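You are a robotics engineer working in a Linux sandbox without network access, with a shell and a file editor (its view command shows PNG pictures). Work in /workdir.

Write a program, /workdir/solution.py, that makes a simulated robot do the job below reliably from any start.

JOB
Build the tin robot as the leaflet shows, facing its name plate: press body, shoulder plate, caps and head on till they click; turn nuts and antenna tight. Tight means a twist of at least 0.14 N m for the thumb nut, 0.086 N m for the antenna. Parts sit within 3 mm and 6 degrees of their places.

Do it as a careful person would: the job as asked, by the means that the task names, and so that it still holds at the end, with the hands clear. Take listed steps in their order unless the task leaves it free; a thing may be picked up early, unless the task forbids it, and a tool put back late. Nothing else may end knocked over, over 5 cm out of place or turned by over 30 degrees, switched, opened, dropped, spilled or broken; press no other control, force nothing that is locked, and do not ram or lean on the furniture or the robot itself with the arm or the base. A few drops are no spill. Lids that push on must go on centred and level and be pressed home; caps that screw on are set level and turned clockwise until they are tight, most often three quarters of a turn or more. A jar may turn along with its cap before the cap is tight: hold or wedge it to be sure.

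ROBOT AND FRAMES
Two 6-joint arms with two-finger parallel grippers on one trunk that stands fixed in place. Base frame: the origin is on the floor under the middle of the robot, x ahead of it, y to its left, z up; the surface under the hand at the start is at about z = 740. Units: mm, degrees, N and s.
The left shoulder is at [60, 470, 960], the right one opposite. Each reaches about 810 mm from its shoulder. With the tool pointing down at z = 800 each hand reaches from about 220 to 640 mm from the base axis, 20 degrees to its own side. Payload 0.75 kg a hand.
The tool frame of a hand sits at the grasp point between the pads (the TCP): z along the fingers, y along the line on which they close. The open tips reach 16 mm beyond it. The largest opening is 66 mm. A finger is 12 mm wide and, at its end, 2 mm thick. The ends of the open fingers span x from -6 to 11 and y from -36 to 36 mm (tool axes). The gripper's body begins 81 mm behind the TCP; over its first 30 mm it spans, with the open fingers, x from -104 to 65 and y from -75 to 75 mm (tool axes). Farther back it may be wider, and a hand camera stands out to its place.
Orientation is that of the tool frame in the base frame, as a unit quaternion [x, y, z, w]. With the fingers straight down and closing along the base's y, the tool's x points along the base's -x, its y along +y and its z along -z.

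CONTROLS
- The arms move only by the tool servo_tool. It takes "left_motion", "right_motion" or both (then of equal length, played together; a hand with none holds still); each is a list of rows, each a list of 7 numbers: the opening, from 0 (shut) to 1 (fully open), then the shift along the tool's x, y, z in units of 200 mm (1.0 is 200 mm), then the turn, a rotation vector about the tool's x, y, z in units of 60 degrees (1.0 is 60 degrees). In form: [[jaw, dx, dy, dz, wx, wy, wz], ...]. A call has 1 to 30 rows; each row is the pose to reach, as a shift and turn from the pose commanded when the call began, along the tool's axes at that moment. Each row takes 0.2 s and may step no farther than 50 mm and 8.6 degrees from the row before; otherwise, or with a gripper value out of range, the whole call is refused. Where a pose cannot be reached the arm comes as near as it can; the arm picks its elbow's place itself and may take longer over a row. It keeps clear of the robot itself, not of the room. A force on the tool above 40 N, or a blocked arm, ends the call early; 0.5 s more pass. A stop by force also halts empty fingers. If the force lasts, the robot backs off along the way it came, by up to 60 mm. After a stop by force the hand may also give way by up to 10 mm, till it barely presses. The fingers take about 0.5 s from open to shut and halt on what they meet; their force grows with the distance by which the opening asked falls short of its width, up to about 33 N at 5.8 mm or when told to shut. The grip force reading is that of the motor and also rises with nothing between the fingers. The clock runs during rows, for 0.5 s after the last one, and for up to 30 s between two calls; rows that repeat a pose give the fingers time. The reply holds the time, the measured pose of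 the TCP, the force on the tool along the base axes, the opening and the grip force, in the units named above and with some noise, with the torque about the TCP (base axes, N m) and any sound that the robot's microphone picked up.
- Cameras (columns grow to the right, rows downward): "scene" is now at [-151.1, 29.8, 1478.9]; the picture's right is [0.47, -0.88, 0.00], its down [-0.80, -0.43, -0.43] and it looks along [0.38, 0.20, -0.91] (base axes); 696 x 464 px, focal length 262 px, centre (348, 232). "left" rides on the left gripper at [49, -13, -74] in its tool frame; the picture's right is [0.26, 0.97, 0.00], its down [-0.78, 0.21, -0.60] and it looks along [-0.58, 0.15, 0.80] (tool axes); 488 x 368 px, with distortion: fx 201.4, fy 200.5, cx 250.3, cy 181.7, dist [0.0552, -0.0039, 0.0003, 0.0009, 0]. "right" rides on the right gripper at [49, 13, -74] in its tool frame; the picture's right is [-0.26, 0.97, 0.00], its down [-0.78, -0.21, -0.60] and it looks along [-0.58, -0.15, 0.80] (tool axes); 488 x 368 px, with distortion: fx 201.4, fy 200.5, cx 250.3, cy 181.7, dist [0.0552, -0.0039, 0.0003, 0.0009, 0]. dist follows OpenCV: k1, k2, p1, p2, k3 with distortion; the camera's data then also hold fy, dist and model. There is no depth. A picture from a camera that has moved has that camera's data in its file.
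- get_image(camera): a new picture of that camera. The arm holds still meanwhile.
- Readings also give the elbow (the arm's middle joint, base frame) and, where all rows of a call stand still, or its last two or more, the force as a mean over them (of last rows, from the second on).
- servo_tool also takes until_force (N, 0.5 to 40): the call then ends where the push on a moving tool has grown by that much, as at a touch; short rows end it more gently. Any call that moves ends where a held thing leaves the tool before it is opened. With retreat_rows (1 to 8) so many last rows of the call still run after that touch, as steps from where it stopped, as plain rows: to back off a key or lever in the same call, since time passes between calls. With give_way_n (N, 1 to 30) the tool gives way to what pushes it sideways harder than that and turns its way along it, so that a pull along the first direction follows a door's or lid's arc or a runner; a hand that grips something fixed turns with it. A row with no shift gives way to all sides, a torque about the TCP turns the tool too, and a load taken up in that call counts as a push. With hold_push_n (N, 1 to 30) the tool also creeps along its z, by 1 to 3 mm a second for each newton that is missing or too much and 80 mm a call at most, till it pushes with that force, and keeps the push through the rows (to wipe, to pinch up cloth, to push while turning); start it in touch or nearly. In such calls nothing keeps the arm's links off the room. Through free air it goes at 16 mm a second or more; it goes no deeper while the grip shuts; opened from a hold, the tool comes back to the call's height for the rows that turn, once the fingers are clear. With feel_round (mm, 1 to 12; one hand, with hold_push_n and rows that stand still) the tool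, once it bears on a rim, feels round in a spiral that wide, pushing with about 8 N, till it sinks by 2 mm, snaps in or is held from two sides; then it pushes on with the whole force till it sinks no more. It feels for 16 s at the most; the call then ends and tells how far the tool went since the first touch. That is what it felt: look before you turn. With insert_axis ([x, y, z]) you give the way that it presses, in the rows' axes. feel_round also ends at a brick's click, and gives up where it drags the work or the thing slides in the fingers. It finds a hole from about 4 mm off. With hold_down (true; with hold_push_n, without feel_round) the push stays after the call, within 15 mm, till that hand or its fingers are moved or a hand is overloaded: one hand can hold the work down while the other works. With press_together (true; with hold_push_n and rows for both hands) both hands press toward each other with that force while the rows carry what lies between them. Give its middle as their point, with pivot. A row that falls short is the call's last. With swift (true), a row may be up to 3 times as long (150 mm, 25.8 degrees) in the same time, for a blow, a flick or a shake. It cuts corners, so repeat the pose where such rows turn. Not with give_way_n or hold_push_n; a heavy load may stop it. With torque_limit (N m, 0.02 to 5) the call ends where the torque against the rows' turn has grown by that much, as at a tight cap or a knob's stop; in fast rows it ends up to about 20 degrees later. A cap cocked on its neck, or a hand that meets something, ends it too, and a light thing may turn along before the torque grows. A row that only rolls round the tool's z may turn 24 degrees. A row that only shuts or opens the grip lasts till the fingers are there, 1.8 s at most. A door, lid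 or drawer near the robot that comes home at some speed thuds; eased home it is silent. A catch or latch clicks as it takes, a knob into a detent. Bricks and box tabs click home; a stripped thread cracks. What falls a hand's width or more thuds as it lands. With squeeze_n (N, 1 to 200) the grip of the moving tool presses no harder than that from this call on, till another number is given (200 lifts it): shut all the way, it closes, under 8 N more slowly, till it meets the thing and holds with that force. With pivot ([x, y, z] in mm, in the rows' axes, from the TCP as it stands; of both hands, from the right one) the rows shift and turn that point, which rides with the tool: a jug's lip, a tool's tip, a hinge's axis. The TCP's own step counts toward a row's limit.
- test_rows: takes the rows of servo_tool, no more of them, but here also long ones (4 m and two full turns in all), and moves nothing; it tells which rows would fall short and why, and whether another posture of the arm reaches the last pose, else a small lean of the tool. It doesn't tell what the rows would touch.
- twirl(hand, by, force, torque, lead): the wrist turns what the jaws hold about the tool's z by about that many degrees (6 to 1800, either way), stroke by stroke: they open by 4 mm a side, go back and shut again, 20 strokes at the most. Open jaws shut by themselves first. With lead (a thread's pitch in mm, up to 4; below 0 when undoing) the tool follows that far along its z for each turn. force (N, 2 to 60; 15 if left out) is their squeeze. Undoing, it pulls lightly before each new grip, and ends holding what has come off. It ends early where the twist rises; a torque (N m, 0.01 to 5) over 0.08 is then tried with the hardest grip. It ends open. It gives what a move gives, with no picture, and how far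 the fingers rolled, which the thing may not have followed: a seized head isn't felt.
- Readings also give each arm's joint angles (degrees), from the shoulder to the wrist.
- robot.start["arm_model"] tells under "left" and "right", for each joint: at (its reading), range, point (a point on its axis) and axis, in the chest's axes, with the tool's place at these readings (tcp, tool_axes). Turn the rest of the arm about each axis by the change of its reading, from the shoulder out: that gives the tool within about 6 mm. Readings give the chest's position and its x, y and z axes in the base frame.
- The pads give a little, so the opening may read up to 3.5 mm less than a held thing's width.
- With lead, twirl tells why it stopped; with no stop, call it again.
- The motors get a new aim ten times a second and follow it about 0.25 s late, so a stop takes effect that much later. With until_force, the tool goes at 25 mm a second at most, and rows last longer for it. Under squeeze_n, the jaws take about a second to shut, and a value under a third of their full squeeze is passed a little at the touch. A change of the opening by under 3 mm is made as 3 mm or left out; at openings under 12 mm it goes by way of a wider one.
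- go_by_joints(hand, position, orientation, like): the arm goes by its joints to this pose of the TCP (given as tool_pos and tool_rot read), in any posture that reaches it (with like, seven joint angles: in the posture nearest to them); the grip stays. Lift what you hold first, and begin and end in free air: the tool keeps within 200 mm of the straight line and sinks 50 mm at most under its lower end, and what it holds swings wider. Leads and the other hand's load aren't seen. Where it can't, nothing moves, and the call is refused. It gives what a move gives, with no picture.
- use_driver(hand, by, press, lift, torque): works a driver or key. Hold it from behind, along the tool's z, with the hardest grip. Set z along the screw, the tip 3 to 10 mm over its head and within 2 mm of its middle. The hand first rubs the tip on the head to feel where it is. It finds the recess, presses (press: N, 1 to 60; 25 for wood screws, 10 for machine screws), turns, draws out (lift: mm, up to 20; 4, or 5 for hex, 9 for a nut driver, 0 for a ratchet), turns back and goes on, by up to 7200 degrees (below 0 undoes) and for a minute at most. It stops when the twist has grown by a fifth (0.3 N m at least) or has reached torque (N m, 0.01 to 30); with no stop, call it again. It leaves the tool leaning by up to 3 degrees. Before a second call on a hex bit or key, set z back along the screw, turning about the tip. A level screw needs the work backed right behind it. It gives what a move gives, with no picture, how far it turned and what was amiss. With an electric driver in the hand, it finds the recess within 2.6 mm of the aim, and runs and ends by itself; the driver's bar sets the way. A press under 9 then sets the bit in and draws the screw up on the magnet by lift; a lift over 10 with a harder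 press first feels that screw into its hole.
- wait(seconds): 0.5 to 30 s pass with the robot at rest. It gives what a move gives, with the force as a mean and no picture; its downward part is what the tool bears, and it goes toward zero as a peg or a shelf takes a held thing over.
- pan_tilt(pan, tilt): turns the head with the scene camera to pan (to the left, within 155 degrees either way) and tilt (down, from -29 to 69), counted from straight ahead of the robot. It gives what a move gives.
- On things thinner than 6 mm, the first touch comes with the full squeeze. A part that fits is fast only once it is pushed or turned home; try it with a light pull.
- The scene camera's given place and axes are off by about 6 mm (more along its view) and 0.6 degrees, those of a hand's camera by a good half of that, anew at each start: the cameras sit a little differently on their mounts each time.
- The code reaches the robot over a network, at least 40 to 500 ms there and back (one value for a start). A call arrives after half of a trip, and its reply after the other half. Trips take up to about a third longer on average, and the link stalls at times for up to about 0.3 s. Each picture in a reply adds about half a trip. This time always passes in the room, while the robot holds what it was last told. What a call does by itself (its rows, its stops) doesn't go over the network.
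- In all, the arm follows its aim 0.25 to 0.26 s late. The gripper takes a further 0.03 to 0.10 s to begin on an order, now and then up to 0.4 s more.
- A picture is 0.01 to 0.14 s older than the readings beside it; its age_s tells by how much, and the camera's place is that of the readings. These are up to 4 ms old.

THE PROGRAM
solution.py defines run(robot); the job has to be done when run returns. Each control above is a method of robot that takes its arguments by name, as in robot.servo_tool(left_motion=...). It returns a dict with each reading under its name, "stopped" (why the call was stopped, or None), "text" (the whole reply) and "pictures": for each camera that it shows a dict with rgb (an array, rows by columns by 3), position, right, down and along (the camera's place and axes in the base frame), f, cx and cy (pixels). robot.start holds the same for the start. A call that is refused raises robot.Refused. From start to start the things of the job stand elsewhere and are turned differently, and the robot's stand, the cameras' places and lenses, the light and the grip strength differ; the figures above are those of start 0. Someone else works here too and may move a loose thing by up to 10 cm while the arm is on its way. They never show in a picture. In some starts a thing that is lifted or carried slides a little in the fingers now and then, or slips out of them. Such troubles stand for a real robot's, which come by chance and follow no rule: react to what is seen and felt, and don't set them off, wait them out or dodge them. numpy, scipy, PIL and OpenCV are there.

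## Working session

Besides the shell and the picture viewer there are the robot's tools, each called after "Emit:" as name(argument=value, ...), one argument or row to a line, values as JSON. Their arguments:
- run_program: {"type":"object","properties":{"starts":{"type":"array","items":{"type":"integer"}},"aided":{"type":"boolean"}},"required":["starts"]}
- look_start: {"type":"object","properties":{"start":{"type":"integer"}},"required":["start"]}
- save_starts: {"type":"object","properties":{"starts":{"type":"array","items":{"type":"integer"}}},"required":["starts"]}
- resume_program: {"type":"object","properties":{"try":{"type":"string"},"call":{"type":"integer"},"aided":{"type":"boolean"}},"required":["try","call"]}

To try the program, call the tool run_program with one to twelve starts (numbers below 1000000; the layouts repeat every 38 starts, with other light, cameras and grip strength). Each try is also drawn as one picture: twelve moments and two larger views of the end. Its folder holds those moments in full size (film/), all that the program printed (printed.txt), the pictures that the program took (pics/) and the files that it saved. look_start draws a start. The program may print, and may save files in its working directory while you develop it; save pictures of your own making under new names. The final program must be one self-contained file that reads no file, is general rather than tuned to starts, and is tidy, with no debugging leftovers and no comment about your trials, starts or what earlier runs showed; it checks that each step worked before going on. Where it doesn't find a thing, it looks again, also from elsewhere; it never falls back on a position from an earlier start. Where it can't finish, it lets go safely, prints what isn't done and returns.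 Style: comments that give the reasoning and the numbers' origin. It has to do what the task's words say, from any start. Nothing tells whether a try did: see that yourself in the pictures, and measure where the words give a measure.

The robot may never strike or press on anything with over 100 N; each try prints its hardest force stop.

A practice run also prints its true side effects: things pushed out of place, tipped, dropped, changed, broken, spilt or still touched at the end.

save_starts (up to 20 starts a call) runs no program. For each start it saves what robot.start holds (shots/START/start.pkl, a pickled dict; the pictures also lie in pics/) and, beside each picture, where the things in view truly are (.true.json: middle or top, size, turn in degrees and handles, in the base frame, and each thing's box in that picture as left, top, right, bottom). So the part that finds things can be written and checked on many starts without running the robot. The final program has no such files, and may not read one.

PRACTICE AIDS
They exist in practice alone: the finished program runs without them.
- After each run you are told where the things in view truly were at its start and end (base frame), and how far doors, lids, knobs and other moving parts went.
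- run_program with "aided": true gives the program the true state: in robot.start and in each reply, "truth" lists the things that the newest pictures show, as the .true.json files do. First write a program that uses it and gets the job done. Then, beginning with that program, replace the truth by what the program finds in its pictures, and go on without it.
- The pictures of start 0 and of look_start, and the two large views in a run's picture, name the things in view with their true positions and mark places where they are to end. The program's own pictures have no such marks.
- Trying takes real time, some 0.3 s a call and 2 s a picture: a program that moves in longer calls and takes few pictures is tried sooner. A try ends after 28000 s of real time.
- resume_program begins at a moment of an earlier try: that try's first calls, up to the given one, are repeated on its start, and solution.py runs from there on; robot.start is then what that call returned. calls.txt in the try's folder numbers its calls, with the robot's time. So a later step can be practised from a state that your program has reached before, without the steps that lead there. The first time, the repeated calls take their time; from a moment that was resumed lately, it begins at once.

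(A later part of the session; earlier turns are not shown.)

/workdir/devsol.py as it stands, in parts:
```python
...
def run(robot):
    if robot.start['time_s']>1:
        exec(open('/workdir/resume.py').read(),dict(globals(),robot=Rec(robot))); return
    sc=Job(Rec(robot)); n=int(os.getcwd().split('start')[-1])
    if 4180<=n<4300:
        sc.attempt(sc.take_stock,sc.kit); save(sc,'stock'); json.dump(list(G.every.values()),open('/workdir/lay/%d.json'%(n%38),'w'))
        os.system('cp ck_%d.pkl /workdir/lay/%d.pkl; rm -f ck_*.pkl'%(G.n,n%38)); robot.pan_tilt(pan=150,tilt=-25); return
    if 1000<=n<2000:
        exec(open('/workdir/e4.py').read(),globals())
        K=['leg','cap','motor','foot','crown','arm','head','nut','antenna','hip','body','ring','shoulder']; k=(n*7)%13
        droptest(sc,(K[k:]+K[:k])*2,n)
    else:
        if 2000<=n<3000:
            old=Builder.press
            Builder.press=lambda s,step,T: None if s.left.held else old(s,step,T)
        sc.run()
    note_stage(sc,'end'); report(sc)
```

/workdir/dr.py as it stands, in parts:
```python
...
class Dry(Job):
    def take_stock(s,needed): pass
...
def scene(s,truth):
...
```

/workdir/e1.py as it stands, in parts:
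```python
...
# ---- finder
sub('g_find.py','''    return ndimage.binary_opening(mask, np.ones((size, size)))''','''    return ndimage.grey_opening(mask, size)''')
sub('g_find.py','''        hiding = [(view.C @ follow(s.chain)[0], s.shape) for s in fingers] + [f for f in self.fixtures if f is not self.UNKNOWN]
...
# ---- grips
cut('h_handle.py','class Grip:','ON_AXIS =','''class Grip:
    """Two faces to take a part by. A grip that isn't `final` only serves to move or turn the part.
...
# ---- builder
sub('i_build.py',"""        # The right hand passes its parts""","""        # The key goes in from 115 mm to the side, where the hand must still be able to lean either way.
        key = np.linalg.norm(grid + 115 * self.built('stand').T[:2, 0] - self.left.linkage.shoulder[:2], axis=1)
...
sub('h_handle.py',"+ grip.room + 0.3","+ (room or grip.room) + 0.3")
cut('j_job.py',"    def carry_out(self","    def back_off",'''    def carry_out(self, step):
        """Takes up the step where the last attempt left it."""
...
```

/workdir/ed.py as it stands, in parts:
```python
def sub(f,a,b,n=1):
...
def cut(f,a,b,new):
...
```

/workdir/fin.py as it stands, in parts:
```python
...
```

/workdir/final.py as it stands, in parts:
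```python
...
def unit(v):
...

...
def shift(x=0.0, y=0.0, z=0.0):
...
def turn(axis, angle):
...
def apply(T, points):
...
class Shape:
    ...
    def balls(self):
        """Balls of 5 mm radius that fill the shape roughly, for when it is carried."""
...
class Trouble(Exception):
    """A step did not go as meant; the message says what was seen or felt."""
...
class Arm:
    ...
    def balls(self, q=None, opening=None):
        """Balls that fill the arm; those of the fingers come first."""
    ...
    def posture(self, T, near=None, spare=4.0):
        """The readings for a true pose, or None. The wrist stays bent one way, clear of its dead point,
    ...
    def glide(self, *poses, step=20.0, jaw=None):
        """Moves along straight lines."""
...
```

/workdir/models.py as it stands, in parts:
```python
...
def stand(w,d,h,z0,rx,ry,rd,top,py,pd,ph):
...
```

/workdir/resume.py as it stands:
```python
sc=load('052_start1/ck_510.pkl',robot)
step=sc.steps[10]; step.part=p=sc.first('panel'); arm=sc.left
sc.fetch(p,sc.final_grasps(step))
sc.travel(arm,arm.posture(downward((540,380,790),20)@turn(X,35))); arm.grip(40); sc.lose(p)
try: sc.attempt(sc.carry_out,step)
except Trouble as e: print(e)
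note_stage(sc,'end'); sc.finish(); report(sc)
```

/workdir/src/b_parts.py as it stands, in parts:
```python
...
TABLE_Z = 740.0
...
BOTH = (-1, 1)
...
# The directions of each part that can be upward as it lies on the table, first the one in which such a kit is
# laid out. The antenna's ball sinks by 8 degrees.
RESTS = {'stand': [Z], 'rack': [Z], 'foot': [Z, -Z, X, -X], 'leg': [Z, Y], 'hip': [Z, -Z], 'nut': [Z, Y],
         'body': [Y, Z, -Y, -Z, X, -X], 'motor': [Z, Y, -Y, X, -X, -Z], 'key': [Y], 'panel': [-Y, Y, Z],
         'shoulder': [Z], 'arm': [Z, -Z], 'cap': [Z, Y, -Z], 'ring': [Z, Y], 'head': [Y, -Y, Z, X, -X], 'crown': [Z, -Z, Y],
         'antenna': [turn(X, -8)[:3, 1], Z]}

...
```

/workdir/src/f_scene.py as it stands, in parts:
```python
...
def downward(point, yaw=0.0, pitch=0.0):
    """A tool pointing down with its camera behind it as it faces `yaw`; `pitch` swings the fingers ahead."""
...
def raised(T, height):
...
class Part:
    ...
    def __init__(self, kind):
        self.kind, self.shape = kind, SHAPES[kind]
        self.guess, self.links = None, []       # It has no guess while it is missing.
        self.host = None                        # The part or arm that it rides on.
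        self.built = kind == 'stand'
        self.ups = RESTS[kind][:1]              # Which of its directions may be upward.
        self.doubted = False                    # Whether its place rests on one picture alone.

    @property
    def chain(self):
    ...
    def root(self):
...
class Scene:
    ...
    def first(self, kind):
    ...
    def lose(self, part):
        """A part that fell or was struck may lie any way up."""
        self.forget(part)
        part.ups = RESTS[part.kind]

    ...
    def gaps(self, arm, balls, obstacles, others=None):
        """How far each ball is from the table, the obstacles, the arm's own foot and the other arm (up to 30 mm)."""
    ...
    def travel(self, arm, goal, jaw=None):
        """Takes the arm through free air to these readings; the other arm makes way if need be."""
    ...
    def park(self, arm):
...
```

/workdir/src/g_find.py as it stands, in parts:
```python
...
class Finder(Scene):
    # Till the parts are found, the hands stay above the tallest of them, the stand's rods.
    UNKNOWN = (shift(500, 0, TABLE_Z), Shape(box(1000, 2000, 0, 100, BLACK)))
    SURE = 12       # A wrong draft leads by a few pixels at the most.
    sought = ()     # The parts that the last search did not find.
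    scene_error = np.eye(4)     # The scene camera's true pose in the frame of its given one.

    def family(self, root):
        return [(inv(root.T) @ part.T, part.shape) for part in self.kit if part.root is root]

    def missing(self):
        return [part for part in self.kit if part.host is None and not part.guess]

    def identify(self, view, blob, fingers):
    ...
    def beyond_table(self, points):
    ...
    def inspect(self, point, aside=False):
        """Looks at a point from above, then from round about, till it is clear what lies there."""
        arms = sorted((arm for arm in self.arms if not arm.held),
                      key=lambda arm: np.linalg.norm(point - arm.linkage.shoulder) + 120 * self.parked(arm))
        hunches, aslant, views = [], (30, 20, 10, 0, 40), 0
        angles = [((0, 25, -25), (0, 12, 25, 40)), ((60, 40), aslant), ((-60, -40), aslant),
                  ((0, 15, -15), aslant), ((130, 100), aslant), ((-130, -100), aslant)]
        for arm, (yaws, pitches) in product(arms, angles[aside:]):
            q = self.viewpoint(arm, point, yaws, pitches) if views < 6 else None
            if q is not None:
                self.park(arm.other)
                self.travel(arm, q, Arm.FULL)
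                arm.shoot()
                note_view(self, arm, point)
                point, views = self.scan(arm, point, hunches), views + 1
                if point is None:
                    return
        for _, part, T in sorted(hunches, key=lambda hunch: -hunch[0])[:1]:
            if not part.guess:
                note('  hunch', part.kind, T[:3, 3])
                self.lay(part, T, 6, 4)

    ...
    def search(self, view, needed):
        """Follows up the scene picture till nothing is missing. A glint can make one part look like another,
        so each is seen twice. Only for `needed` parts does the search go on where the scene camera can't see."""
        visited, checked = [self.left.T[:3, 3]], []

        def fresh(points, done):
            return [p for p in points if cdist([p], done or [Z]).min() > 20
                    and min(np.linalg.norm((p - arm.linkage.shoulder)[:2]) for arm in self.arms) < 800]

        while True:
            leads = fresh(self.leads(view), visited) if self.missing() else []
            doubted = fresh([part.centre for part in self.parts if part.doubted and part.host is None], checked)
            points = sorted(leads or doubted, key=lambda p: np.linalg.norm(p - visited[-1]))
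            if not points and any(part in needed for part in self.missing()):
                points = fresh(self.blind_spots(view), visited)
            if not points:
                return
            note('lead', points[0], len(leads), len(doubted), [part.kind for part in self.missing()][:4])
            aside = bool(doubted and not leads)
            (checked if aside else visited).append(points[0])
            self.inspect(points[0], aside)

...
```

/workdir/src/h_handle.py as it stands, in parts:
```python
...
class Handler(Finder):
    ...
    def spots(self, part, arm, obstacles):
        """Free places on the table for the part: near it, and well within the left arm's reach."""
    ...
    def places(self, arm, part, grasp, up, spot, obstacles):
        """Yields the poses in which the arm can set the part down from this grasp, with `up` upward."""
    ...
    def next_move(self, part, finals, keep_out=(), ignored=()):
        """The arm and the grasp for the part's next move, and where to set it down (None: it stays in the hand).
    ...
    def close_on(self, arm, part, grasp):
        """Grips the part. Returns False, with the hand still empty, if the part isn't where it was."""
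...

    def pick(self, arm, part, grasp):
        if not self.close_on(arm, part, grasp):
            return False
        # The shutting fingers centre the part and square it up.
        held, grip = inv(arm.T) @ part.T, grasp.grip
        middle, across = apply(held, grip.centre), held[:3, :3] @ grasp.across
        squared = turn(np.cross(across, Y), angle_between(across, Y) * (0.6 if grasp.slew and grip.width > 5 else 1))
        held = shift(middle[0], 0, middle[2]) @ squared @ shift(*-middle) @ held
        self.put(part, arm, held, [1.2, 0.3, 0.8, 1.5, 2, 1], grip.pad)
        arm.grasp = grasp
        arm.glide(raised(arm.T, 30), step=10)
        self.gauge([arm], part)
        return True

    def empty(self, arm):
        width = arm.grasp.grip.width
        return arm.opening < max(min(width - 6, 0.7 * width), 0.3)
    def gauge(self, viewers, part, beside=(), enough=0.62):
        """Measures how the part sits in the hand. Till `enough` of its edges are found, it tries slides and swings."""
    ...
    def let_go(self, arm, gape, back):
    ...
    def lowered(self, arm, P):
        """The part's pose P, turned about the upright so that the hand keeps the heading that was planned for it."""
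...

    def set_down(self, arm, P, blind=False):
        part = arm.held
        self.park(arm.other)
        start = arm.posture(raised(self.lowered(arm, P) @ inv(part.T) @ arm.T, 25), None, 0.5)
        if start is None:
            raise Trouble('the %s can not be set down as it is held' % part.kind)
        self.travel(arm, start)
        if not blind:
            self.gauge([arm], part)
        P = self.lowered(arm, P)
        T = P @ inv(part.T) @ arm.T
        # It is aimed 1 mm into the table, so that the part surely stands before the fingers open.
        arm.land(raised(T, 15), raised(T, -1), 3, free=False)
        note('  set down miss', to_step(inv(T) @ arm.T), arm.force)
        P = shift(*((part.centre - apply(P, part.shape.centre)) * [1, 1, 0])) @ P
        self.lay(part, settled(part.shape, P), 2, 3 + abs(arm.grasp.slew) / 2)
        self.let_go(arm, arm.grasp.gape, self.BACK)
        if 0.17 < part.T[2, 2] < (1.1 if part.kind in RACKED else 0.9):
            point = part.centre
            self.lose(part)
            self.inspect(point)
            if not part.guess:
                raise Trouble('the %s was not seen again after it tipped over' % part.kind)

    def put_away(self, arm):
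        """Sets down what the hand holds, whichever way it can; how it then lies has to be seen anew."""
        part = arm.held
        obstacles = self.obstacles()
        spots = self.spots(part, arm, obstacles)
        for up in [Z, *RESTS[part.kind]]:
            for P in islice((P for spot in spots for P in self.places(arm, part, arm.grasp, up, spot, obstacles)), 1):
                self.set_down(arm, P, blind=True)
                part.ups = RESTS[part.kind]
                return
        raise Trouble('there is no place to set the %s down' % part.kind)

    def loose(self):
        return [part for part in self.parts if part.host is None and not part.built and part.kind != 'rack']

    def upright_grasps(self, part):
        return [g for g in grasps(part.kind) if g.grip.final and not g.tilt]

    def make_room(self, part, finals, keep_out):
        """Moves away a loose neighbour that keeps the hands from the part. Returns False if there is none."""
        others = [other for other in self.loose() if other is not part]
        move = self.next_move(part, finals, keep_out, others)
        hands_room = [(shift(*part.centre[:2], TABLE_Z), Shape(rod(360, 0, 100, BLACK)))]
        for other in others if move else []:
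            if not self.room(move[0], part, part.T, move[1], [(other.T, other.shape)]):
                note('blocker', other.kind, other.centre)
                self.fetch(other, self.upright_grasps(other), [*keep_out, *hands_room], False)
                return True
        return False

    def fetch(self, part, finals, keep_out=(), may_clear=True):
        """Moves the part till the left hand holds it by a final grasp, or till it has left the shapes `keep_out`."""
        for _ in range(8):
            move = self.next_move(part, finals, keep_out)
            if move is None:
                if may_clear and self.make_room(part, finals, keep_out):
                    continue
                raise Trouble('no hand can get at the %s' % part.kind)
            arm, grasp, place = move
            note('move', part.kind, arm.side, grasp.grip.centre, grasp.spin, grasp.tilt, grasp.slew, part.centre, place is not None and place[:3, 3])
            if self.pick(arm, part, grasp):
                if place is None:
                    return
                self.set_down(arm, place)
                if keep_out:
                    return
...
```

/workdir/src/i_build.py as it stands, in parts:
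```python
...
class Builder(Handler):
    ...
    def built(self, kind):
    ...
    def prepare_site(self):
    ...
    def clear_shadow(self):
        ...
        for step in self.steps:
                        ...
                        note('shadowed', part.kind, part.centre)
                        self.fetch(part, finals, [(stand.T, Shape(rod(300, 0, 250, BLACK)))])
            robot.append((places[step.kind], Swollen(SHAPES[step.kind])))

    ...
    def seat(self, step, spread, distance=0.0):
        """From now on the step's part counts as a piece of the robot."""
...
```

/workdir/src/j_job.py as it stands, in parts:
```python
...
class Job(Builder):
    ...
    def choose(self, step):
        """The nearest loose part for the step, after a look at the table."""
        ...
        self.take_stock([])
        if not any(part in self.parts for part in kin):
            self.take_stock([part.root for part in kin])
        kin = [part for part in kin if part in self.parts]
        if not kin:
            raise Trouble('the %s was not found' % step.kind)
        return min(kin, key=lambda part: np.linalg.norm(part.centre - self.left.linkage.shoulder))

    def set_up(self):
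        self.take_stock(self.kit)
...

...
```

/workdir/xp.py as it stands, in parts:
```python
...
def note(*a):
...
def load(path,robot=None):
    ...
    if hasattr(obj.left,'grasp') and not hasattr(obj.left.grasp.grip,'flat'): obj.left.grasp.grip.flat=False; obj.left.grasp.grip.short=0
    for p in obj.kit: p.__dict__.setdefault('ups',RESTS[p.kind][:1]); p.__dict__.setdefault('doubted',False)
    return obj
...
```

View /workdir/v/a.png

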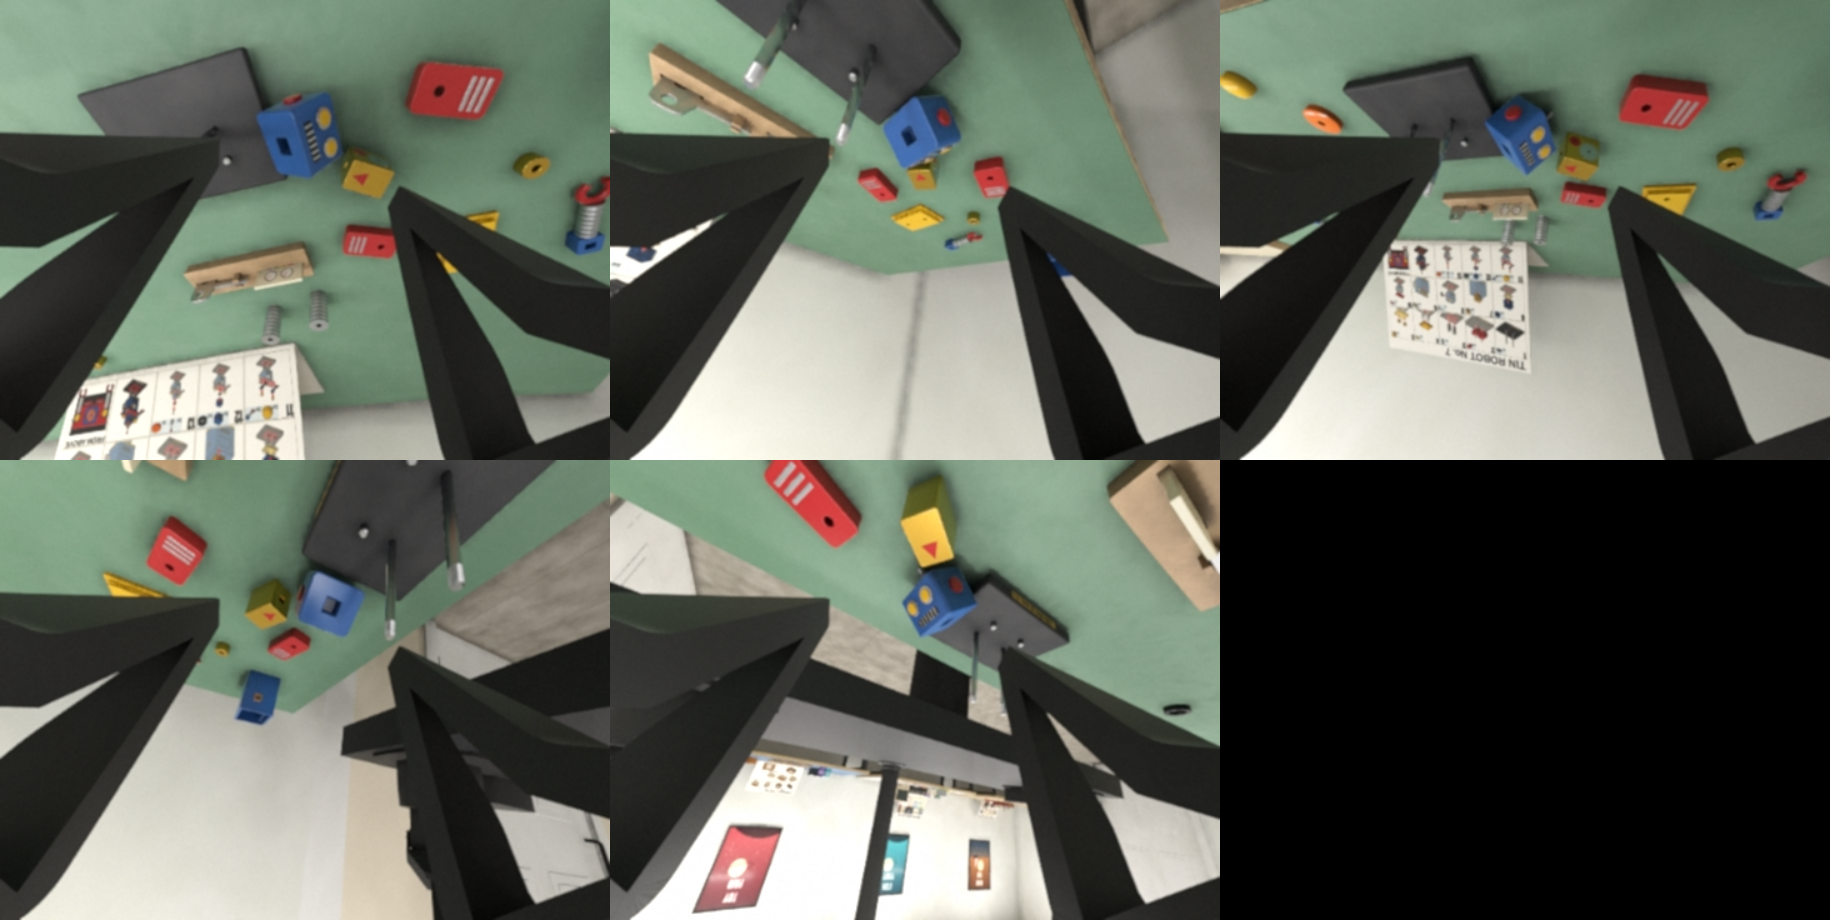

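```bash
cd /workdir && python - <<'E'
from ed import *
sub('b_parts.py',"""'ring': [Z, Y], 'head': [Y, -Y, Z, X, -X], 'crown': [Z, -Z, Y],
""","""'ring': [Z, Y], 'crown': [Z, -Z, Y],
         'head': [Y, -Y, Z, X, -X] + [unit(up) for s in BOTH for up in ((0, s, -1.02), (s, 0, -1.19))],
""")
sub('b_parts.py',"""The antenna's ball sinks by 8 degrees.""","""The antenna's ball sinks by 8 degrees, and the head can also lie aslant on its rod's tip.""")
sub('f_scene.py','''        self.doubted = False                    # Whether its place rests on one picture alone.
''','''        self.doubted = False                    # Whether its place rests on one picture alone.
        self.misses = 0                         # How often in a row a hand has gone for it in vain.
''')
sub('h_handle.py','''    def pick(self, arm, part, grasp):
        if not self.close_on(arm, part, grasp):
            return False
''','''    def pick(self, arm, part, grasp):
        part.misses += 1
        if not self.close_on(arm, part, grasp):
            return False
''')
sub('h_handle.py','''        self.gauge([arm], part)
        return True

    def empty''','''        self.gauge([arm], part)
        part.misses = 0
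        return True

    def empty''')
sub('h_handle.py','''    def set_down(self, arm, P, blind=False):
        part = arm.held
        self.park(arm.other)
        start = arm.posture(raised(self.lowered(arm, P) @ inv(part.T) @ arm.T, 25), None, 0.5)
        if start is None:
            raise Trouble('the %s can not be set down as it is held' % part.kind)
        self.travel(arm, start)
        if not blind:
            self.gauge([arm], part)
''','''    def feel_down(self, arm):
        """Lowers a part that sits in the fingers nobody knows how, till it keeps the soft arm from following."""
        top, part = arm.T, arm.held
        for depth in range(4, 60, 4):
            arm.glide(raised(top, -depth), step=4)
            if arm.T[2, 3] > top[2, 3] - depth + 3:
                break
        note('  felt down', depth, arm.force)
        self.lose(part)
        self.let_go(arm, arm.opening + 20, self.BACK)

    def set_down(self, arm, P):
        part = arm.held
        self.park(arm.other)
        start = arm.posture(raised(self.lowered(arm, P) @ inv(part.T) @ arm.T, 25), None, 0.5)
        if start is None:
            raise Trouble('the %s can not be set down as it is held' % part.kind)
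        self.travel(arm, start)
        try:
            self.gauge([arm], part)
        except Trouble:
            if not self.empty(arm):
                self.feel_down(arm)
            raise
''')
cut('h_handle.py','''    def put_away(self, arm):''','''    def loose(self):''','''    def put_away(self, arm):
        """Sets down what the hand holds, with as little turning as may be."""
        part, obstacles = arm.held, self.obstacles()
        ups = sorted([Z, *RESTS[part.kind]], key=lambda up: -up @ part.T[2, :3])
        for up, spot in product(ups, self.spots(part, arm, obstacles)):
            for P in self.places(arm, part, arm.grasp, up, spot, obstacles):
                return self.set_down(arm, P)
        raise Trouble('there is no place to set the %s down' % part.kind)

    def shove(self, point, radius):
        """Pushes a thing that can't be made out or gripped with the fingertips, so that it comes to lie in the open."""
        obstacles, options = self.obstacles(), []
        for arm, yaw, height, half, pitch, lean in product(self.arms, range(0, 360, 30), (6, 21), (0, 180),
                                                           (0, -20, 20, -40, 40), (0, -25, 25)):
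            # The fingertips pass 6 mm over the table, or as far over the stand's plate.
            frame = shift(*point[:2], TABLE_Z + height) @ turn(Z, yaw)
            hand = turn(X, lean) @ downward(np.zeros(3), half, pitch) @ shift(-3.6, 0, -16.2)
            path = [frame @ shift(x, 0, z) @ hand for x, z in ((-radius - 12, 60), (-radius - 12, 0), (0, 0), (30, 0), (20, 60))]
            end = apply(frame, [[30 + radius, 0, 30 - height]])
            if not arm.held and self.beyond_table(end[0]) < -40 and arm.posture(path[2]) is not None:
                cost = (abs(pitch) + abs(lean) + 3 * height + 0.5 * abs(np.linalg.norm(end - arm.linkage.shoulder) - 480)
                        - 3 * self.gaps(arm, np.c_[end - 20 * Z, 0] + [0, 0, 0, -30], obstacles, ())[0])
                # Chance keeps a second try from being the same as the first.
                options.append((cost + 30 * np.random.random(), arm, path))
        for _, arm, path in sorted(options, key=lambda option: option[0]):
            way = [arm.posture(T) for T in path]
            if all(q is not None for q in way) and min(self.gaps(arm, arm.balls(q, 12), obstacles, ()).min() for q in way) > 2:
                note('shove', arm.side, point, path[3][:3, 3] - path[2][:3, 3], path[2][:3, 2:])
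                self.park(arm.other)
                self.travel(arm, way[0], 12)
                arm.glide(*path[1:], step=8)
                return

''')
sub('h_handle.py','''            move = self.next_move(part, finals, keep_out)
            if move is None:
                if may_clear and self.make_room(part, finals, keep_out):
                    continue
                raise Trouble('no hand can get at the %s' % part.kind)
''','''            stubborn = part.misses > 2 and part.host is None
            move = None if stubborn else self.next_move(part, finals, keep_out)
            if move is None:
                if may_clear and not stubborn and self.make_room(part, finals, keep_out):
                    continue
                if part.host is None:
                    point, part.misses = part.centre, 0
                    self.lose(part)
                    self.shove(point, part.shape.radius)
                raise Trouble('no hand can get at the %s' % part.kind)
''')
sub('g_find.py','''        for _, part, T in sorted(hunches''','''        self.puzzles = [*self.puzzles, point]
        for _, part, T in sorted(hunches''')
sub('g_find.py','''    scene_error = np.eye(4) ''','''    puzzles = ()    # The places at which it saw something that it could not make out.
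    scene_error = np.eye(4) ''')
sub('g_find.py','''        visited, checked = [self.left.T[:3, 3]], []
''','''        visited, checked, self.puzzles = [self.left.T[:3, 3]], [], []
''')
E
sed -i "s/p.__dict__.setdefault('doubted',False)/p.__dict__.setdefault('doubted',False); p.__dict__.setdefault('misses',0)/" xp.py; cat e4.py
```

```text
# drop test: run with the kinds given by the start number
def droptest(sc,kinds,seed):
    rng=np.random.default_rng(seed); t0=time.time()
    sc.attempt(sc.set_up)
    for k in kinds:
        if time.time()-t0>2700: break
        step=next(s for s in sc.steps if s.kind==k)
        try:
            def get():
                step.part=sc.choose(step); sc.fetch(step.part,sc.upright_grasps(step.part))
            if not any(p.kind==k for p in sc.parts): continue
            sc.TRIES=3; sc.attempt(get); p=step.part; arm=sc.left
            for t in range(30):
                spot=sc.spots(p,arm,sc.obstacles())[rng.integers(6)]
                q=arm.posture(downward((*spot,740+rng.uniform(70,170)),heading(np.r_[spot,0]-arm.linkage.shoulder)+rng.uniform(-90,90),rng.uniform(-40,40))@turn(X,rng.uniform(-30,30)))
                if q is not None and sc.gaps(arm,np.r_[arm.balls(q),moved(arm.tool.at(q)[0],sc.load(arm))],sc.obstacles()).min()>12: break
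            sc.travel(arm,q); arm.grip(66); h=arm.T[2,3]-740; sc.robot.wait(seconds=2); sc.lose(p); sc.park(arm); sc.robot.get_image(camera='scene')
            tt=[t for t in sc.robot.truth if NAME.get(t['name'])==k]
            note('DROP',k,'h %.0f'%h,spot,[(t['centre'],t['yaw'],t['tilt']) for t in tt]); n0=G.n
            def again():
                sc.take_stock([]); 
                if p not in sc.parts: sc.take_stock([p])
                if p not in sc.parts: raise Trouble('not found')
                note('  believed',k,p.centre,p.T[2,:3]); sc.fetch(p,sc.upright_grasps(step.part))
            sc.attempt(again)
            tt=[t for t in sc.robot.truth if NAME.get(t['name'])==k and t['centre'][2]>770]
            note('RECOVERED',k,'calls',G.n-n0,'believed yaw %.0f'%heading(p.T[:3,0]),[(t['centre'],t['yaw'],t['tilt']) for t in tt])
            sc.put_away(arm)
        except Trouble as e:
            note('FAILED',k,e)
            try: sc.recover(True)
            except Trouble as e: note('FAILED recover',e)
            for p in sc.missing():
                if p.kind==k:
                    sc.kit.remove(p); tt=[t for t in sc.robot.truth if NAME.get(t['name'])==k]
                    for t in tt:
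                        if not any(np.linalg.norm(o.centre-t['centre'])<15 for o in sc.parts): sc.fixtures.append((shift(*t['centre'][:2],740),Shape(rod(2*p.shape.radius,0,t['foot_top_z'][1]-740,BLACK))))
                    break
```

```bash
cd /workdir && python - <<'E'
from ed import *
cut('h_handle.py','''        obstacles, options = self.obstacles(), []
        for arm, yaw, height''','''        for _, arm, path in sorted''','''        obstacles, options = self.obstacles(), []
        for arm, yaw in product(self.arms, range(0, 360, 30)):
            frame = shift(*point[:2], TABLE_Z) @ turn(Z, yaw)
            end = apply(frame, [[30 + radius, 0, 10]])
            if arm.held or self.beyond_table(end[0]) > -40:
                continue
            crowded = -min(shape.gaps(apply(inv(T), end), np.array([radius]))[0] for T, shape in obstacles)
            # Chance keeps a second try from being the same as the first.
            cost = 2 * crowded + 0.3 * abs(np.linalg.norm(end - arm.linkage.shoulder) - 480) + 30 * np.random.random()
            # The fingertips pass 6 mm over the table, or as far over the stand's plate.
            for height, half, pitch, lean in product((6, 21), (0, 180), (0, -20, 20, -40, 40), (0, -25, 25)):
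                hand = shift(0, 0, height) @ turn(X, lean) @ downward(np.zeros(3), half, pitch) @ shift(-3.6, 0, -16.2)
                path = [frame @ shift(x, 0, z) @ hand for x, z in ((-radius - 12, 60), (-radius - 12, 0), (0, 0), (30, 0), (20, 60))]
                options.append((cost + abs(pitch) + abs(lean) + 3 * height, arm, path))
''')
sub('h_handle.py','''            way = [arm.posture(T) for T in path]
            if all(q is not None for q in way) and min(self.gaps(arm, arm.balls(q, 12), obstacles, ()).min() for q in way) > 2:
''','''            way = [arm.posture(T) for T in path]
            if all(q is not None and np.abs(q - way[0]).max() < 50 for q in way) and all(
                    self.gaps(arm, arm.balls(q, 12), obstacles, ()).min() > 2 for q in way):
''')
sub('f_scene.py','''        self.misses = 0 ''','''        self.whence = np.zeros(3)               # Where it was before it was lost.
        self.misses = 0 ''')
sub('f_scene.py','''        """A part that fell or was struck may lie any way up."""
''','''        """A part that fell or was struck may lie any way up."""
        part.whence = part.centre if part.guess else part.whence
''')
sub('h_handle.py','''                    point, part.misses = part.centre, 0
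                    self.lose(part)
                    self.shove(point, part.shape.radius)
''','''                    self.lose(part)
                    self.shove(part.whence, part.shape.radius)
                    part.misses = 0
''')
cut('j_job.py','''        kin = [part for part in kin if part in self.parts]
        if not kin:''','''    def set_up''','''        if not any(part in self.parts for part in kin):
            # What fell may be propped up against something, in a way that no draft explains.
            for point in sorted(self.puzzles, key=lambda point: np.linalg.norm(point - kin[0].root.whence))[:2]:
                self.shove(point, min(kin[0].shape.radius, 40))
            raise Trouble('the %s was not found' % step.kind)
        return min((part for part in kin if part in self.parts), key=lambda part: np.linalg.norm(part.centre - self.left.linkage.shoulder))

''')
# clear_shadow must not end the set-up
sub('i_build.py','''                        self.fetch(part, finals, [(stand.T, Shape(rod(300, 0, 250, BLACK)))])
''','''                        self.fetch(part, finals, [(stand.T, Shape(rod(300, 0, 250, BLACK)))])
''')
E
sed -i "s/p.__dict__.setdefault('misses',0)/p.__dict__.setdefault('misses',0); p.__dict__.setdefault('whence',np.zeros(3))/" xp.py
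python - <<'E'
from ed import *
sub('/workdir/e4.py',"""                sc.take_stock([]); 
                if p not in sc.parts: sc.take_stock([p])
                if p not in sc.parts: raise Trouble('not found')
""","""                for o in sc.kit: o.built=o.built or (o.kind==k and o is not p and 'x')
                try: sc.choose(step)
                finally:
                    for o in sc.kit: o.built=o.built is True
""")
sub('/workdir/e4.py','sc.TRIES=3','sc.TRIES=5')
E
cat > t10.py <<'E'
from dr import *
sc=scene(7,0); sc.prepare_site(); st=sc.built('stand')
for k in (7,12,17):
  for step in sc.steps[:k]:
    if not step.done: step.part=sc.choose(step); sc.seat(step,[.1]*6); step.done=True
  for x,y in ((0,-63),(78,0),(0,63),(-78,20),(45,35),(-50,-30)):
    t=time.time(); sc.park(sc.left); sc.park(sc.right); got=[]
    for a in sc.arms: a.glide=lambda *p,a=a,**kw: got.append((a.side,(inv(st.T)@p[2])[:3,3]-(inv(st.T)@p[1])[:3,3],p[1][:3,2],apply(p[1],[3.6,0,16.2])[2]))
    sc.shove(apply(st.T,[x,y,12]),16); print(k,x,y,got,'%.1f'%(time.time()-t),sc.log[-1])
E
python t10.py
```

```text
7 0 -63 [] 0.9 DRAG
7 78 0 [('left', array([29.9 ,  2.43, -0.03]), array([ 0.  ,  0.34, -0.94]), np.float64(761.0))] 0.5 DRAG
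7 0 63 [('left', array([29.9 ,  2.43, -0.03]), array([-0.42, -0.  , -0.91]), np.float64(746.0))] 0.4 DRAG
7 -78 20 [('left', array([-29.9 ,  -2.43,   0.03]), array([-0.  , -0.34, -0.94]), np.float64(761.0))] 0.4 DRAG
7 45 35 [] 1.9 DRAG
7 -50 -30 [('left', array([-2.43, 29.9 , -0.02]), array([ 0.  , -0.42, -0.91]), np.float64(761.0))] 1.1 DRAG
12 0 -63 [] 0.7 DRAG
12 78 0 [] 1.7 DRAG
12 0 63 [('left', array([-27.11,  12.84,   0.01]), array([-0.51, -0.1 , -0.85]), np.float64(761.0))] 0.8 DRAG
12 -78 20 [('left', array([-17.06,  24.68,  -0.01]), array([-0.39, -0.6 , -0.69]), np.float64(761.0))] 1.0 DRAG
12 45 35 [] 1.5 DRAG
12 -50 -30 [] 1.1 DRAG
17 0 -63 [] 0.6 DRAG
17 78 0 [] 1.6 DRAG
17 0 63 [('left', array([-27.11,  12.84,   0.01]), array([-0.51, -0.1 , -0.85]), np.float64(761.0))] 0.7 DRAG
17 -78 20 [('left', array([-17.06,  24.68,  -0.01]), array([-0.39, -0.6 , -0.69]), np.float64(761.0))] 1.0 DRAG
17 45 35 [] 1.5 DRAG
17 -50 -30 [] 1.1 DRAG
```

```bash
cd /workdir && ls && cat solution.py && wc -l src/*.py && cat sm.sh
```

```text
__pycache__
dev.py
devsol.py
dimfit.py
dims.pkl
dr.py
dry.py
e1.py
e2.py
e3.py
e4.py
ed.py
ev.py
fin.py
final.py
hv.py
lay
lib0.py
make.py
models.py
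mont.py
o.sh
o1.txt
o2.txt
old
pics
rebuild.py
res_0.pkl
res_2.pkl
resume.py
rp.py
runs
shots
show.py
sm.sh
solution.py
src
src_bak1
src_bak2
src_bak3
src_bak4
src_bak5
src_bak6
start0
t.py
t10.py
t2.py
t3.py
t4.py
t5.py
t6.py
t7.py
t8.py
t9.py
topview.py
v
xp.py
import sys; sys.path.insert(0,'/workdir')
from xp import *
def run(robot):
    if robot.start['time_s']>1:
        exec(open('/workdir/resume.py').read(),dict(globals(),robot=Rec(robot))); return
    sc=Job(Rec(robot)); n=int(os.getcwd().split('start')[-1])
    if 4180<=n<4300:
        sc.attempt(sc.take_stock,sc.kit); save(sc,'stock'); json.dump(list(G.every.values()),open('/workdir/lay/%d.json'%(n%38),'w'))
        os.system('cp ck_%d.pkl /workdir/lay/%d.pkl; rm -f ck_*.pkl'%(G.n,n%38)); robot.pan_tilt(pan=150,tilt=-25); return
    if 1000<=n<2000:
        exec(open('/workdir/e4.py').read(),globals())
        K=['leg','cap','motor','foot','crown','arm','head','nut','antenna','hip','body','ring','shoulder']; k=(n*7)%13
        droptest(sc,(K[k:]+K[:k])*2,n)
    else:
        if 2000<=n<3000:
            old=Builder.press
            Builder.press=lambda s,step,T: None if s.left.held else old(s,step,T)
        sc.run()
    note_stage(sc,'end'); report(sc)
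   221 src/a_geom.py
   129 src/b_parts.py
   363 src/c_vision.py
   111 src/d_kin.py
   225 src/e_arm.py
   291 src/f_scene.py
   440 src/g_find.py
   434 src/h_handle.py
   571 src/i_build.py
   167 src/j_job.py
  2952 total
#!/bin/bash
# summary of a batch
for d in /workdir/runs/$1_start*; do echo "== $(basename $d) $(grep -c 'CHECKPOINT done' $d/out.txt) steps; scrubs $(grep -c ' scrub 0.50' $d/out.txt) moves $(grep -c ' move ' $d/out.txt) real $(grep 'CHECKPOINT end' $d/out.txt | awk '{print $NF}')"
grep -h "TROUBLE\|EXCEPTION\| gone \|too wide\|nudged\|hunch\|shadowed\|REFUSED\|thud\|crack" $d/out.txt | sed 's/  */ /g; s/ real [0-9]*//; s/CHECKPOINT //' | cut -c1-130 | head -${2:-12}; grep -h "could not\|not clearly\|Giving" $d/printed.txt | cut -c1-100; [ -f $d/final.json ] && python /workdir/fin.py 2.3 $d | cut -c1-300; done
```

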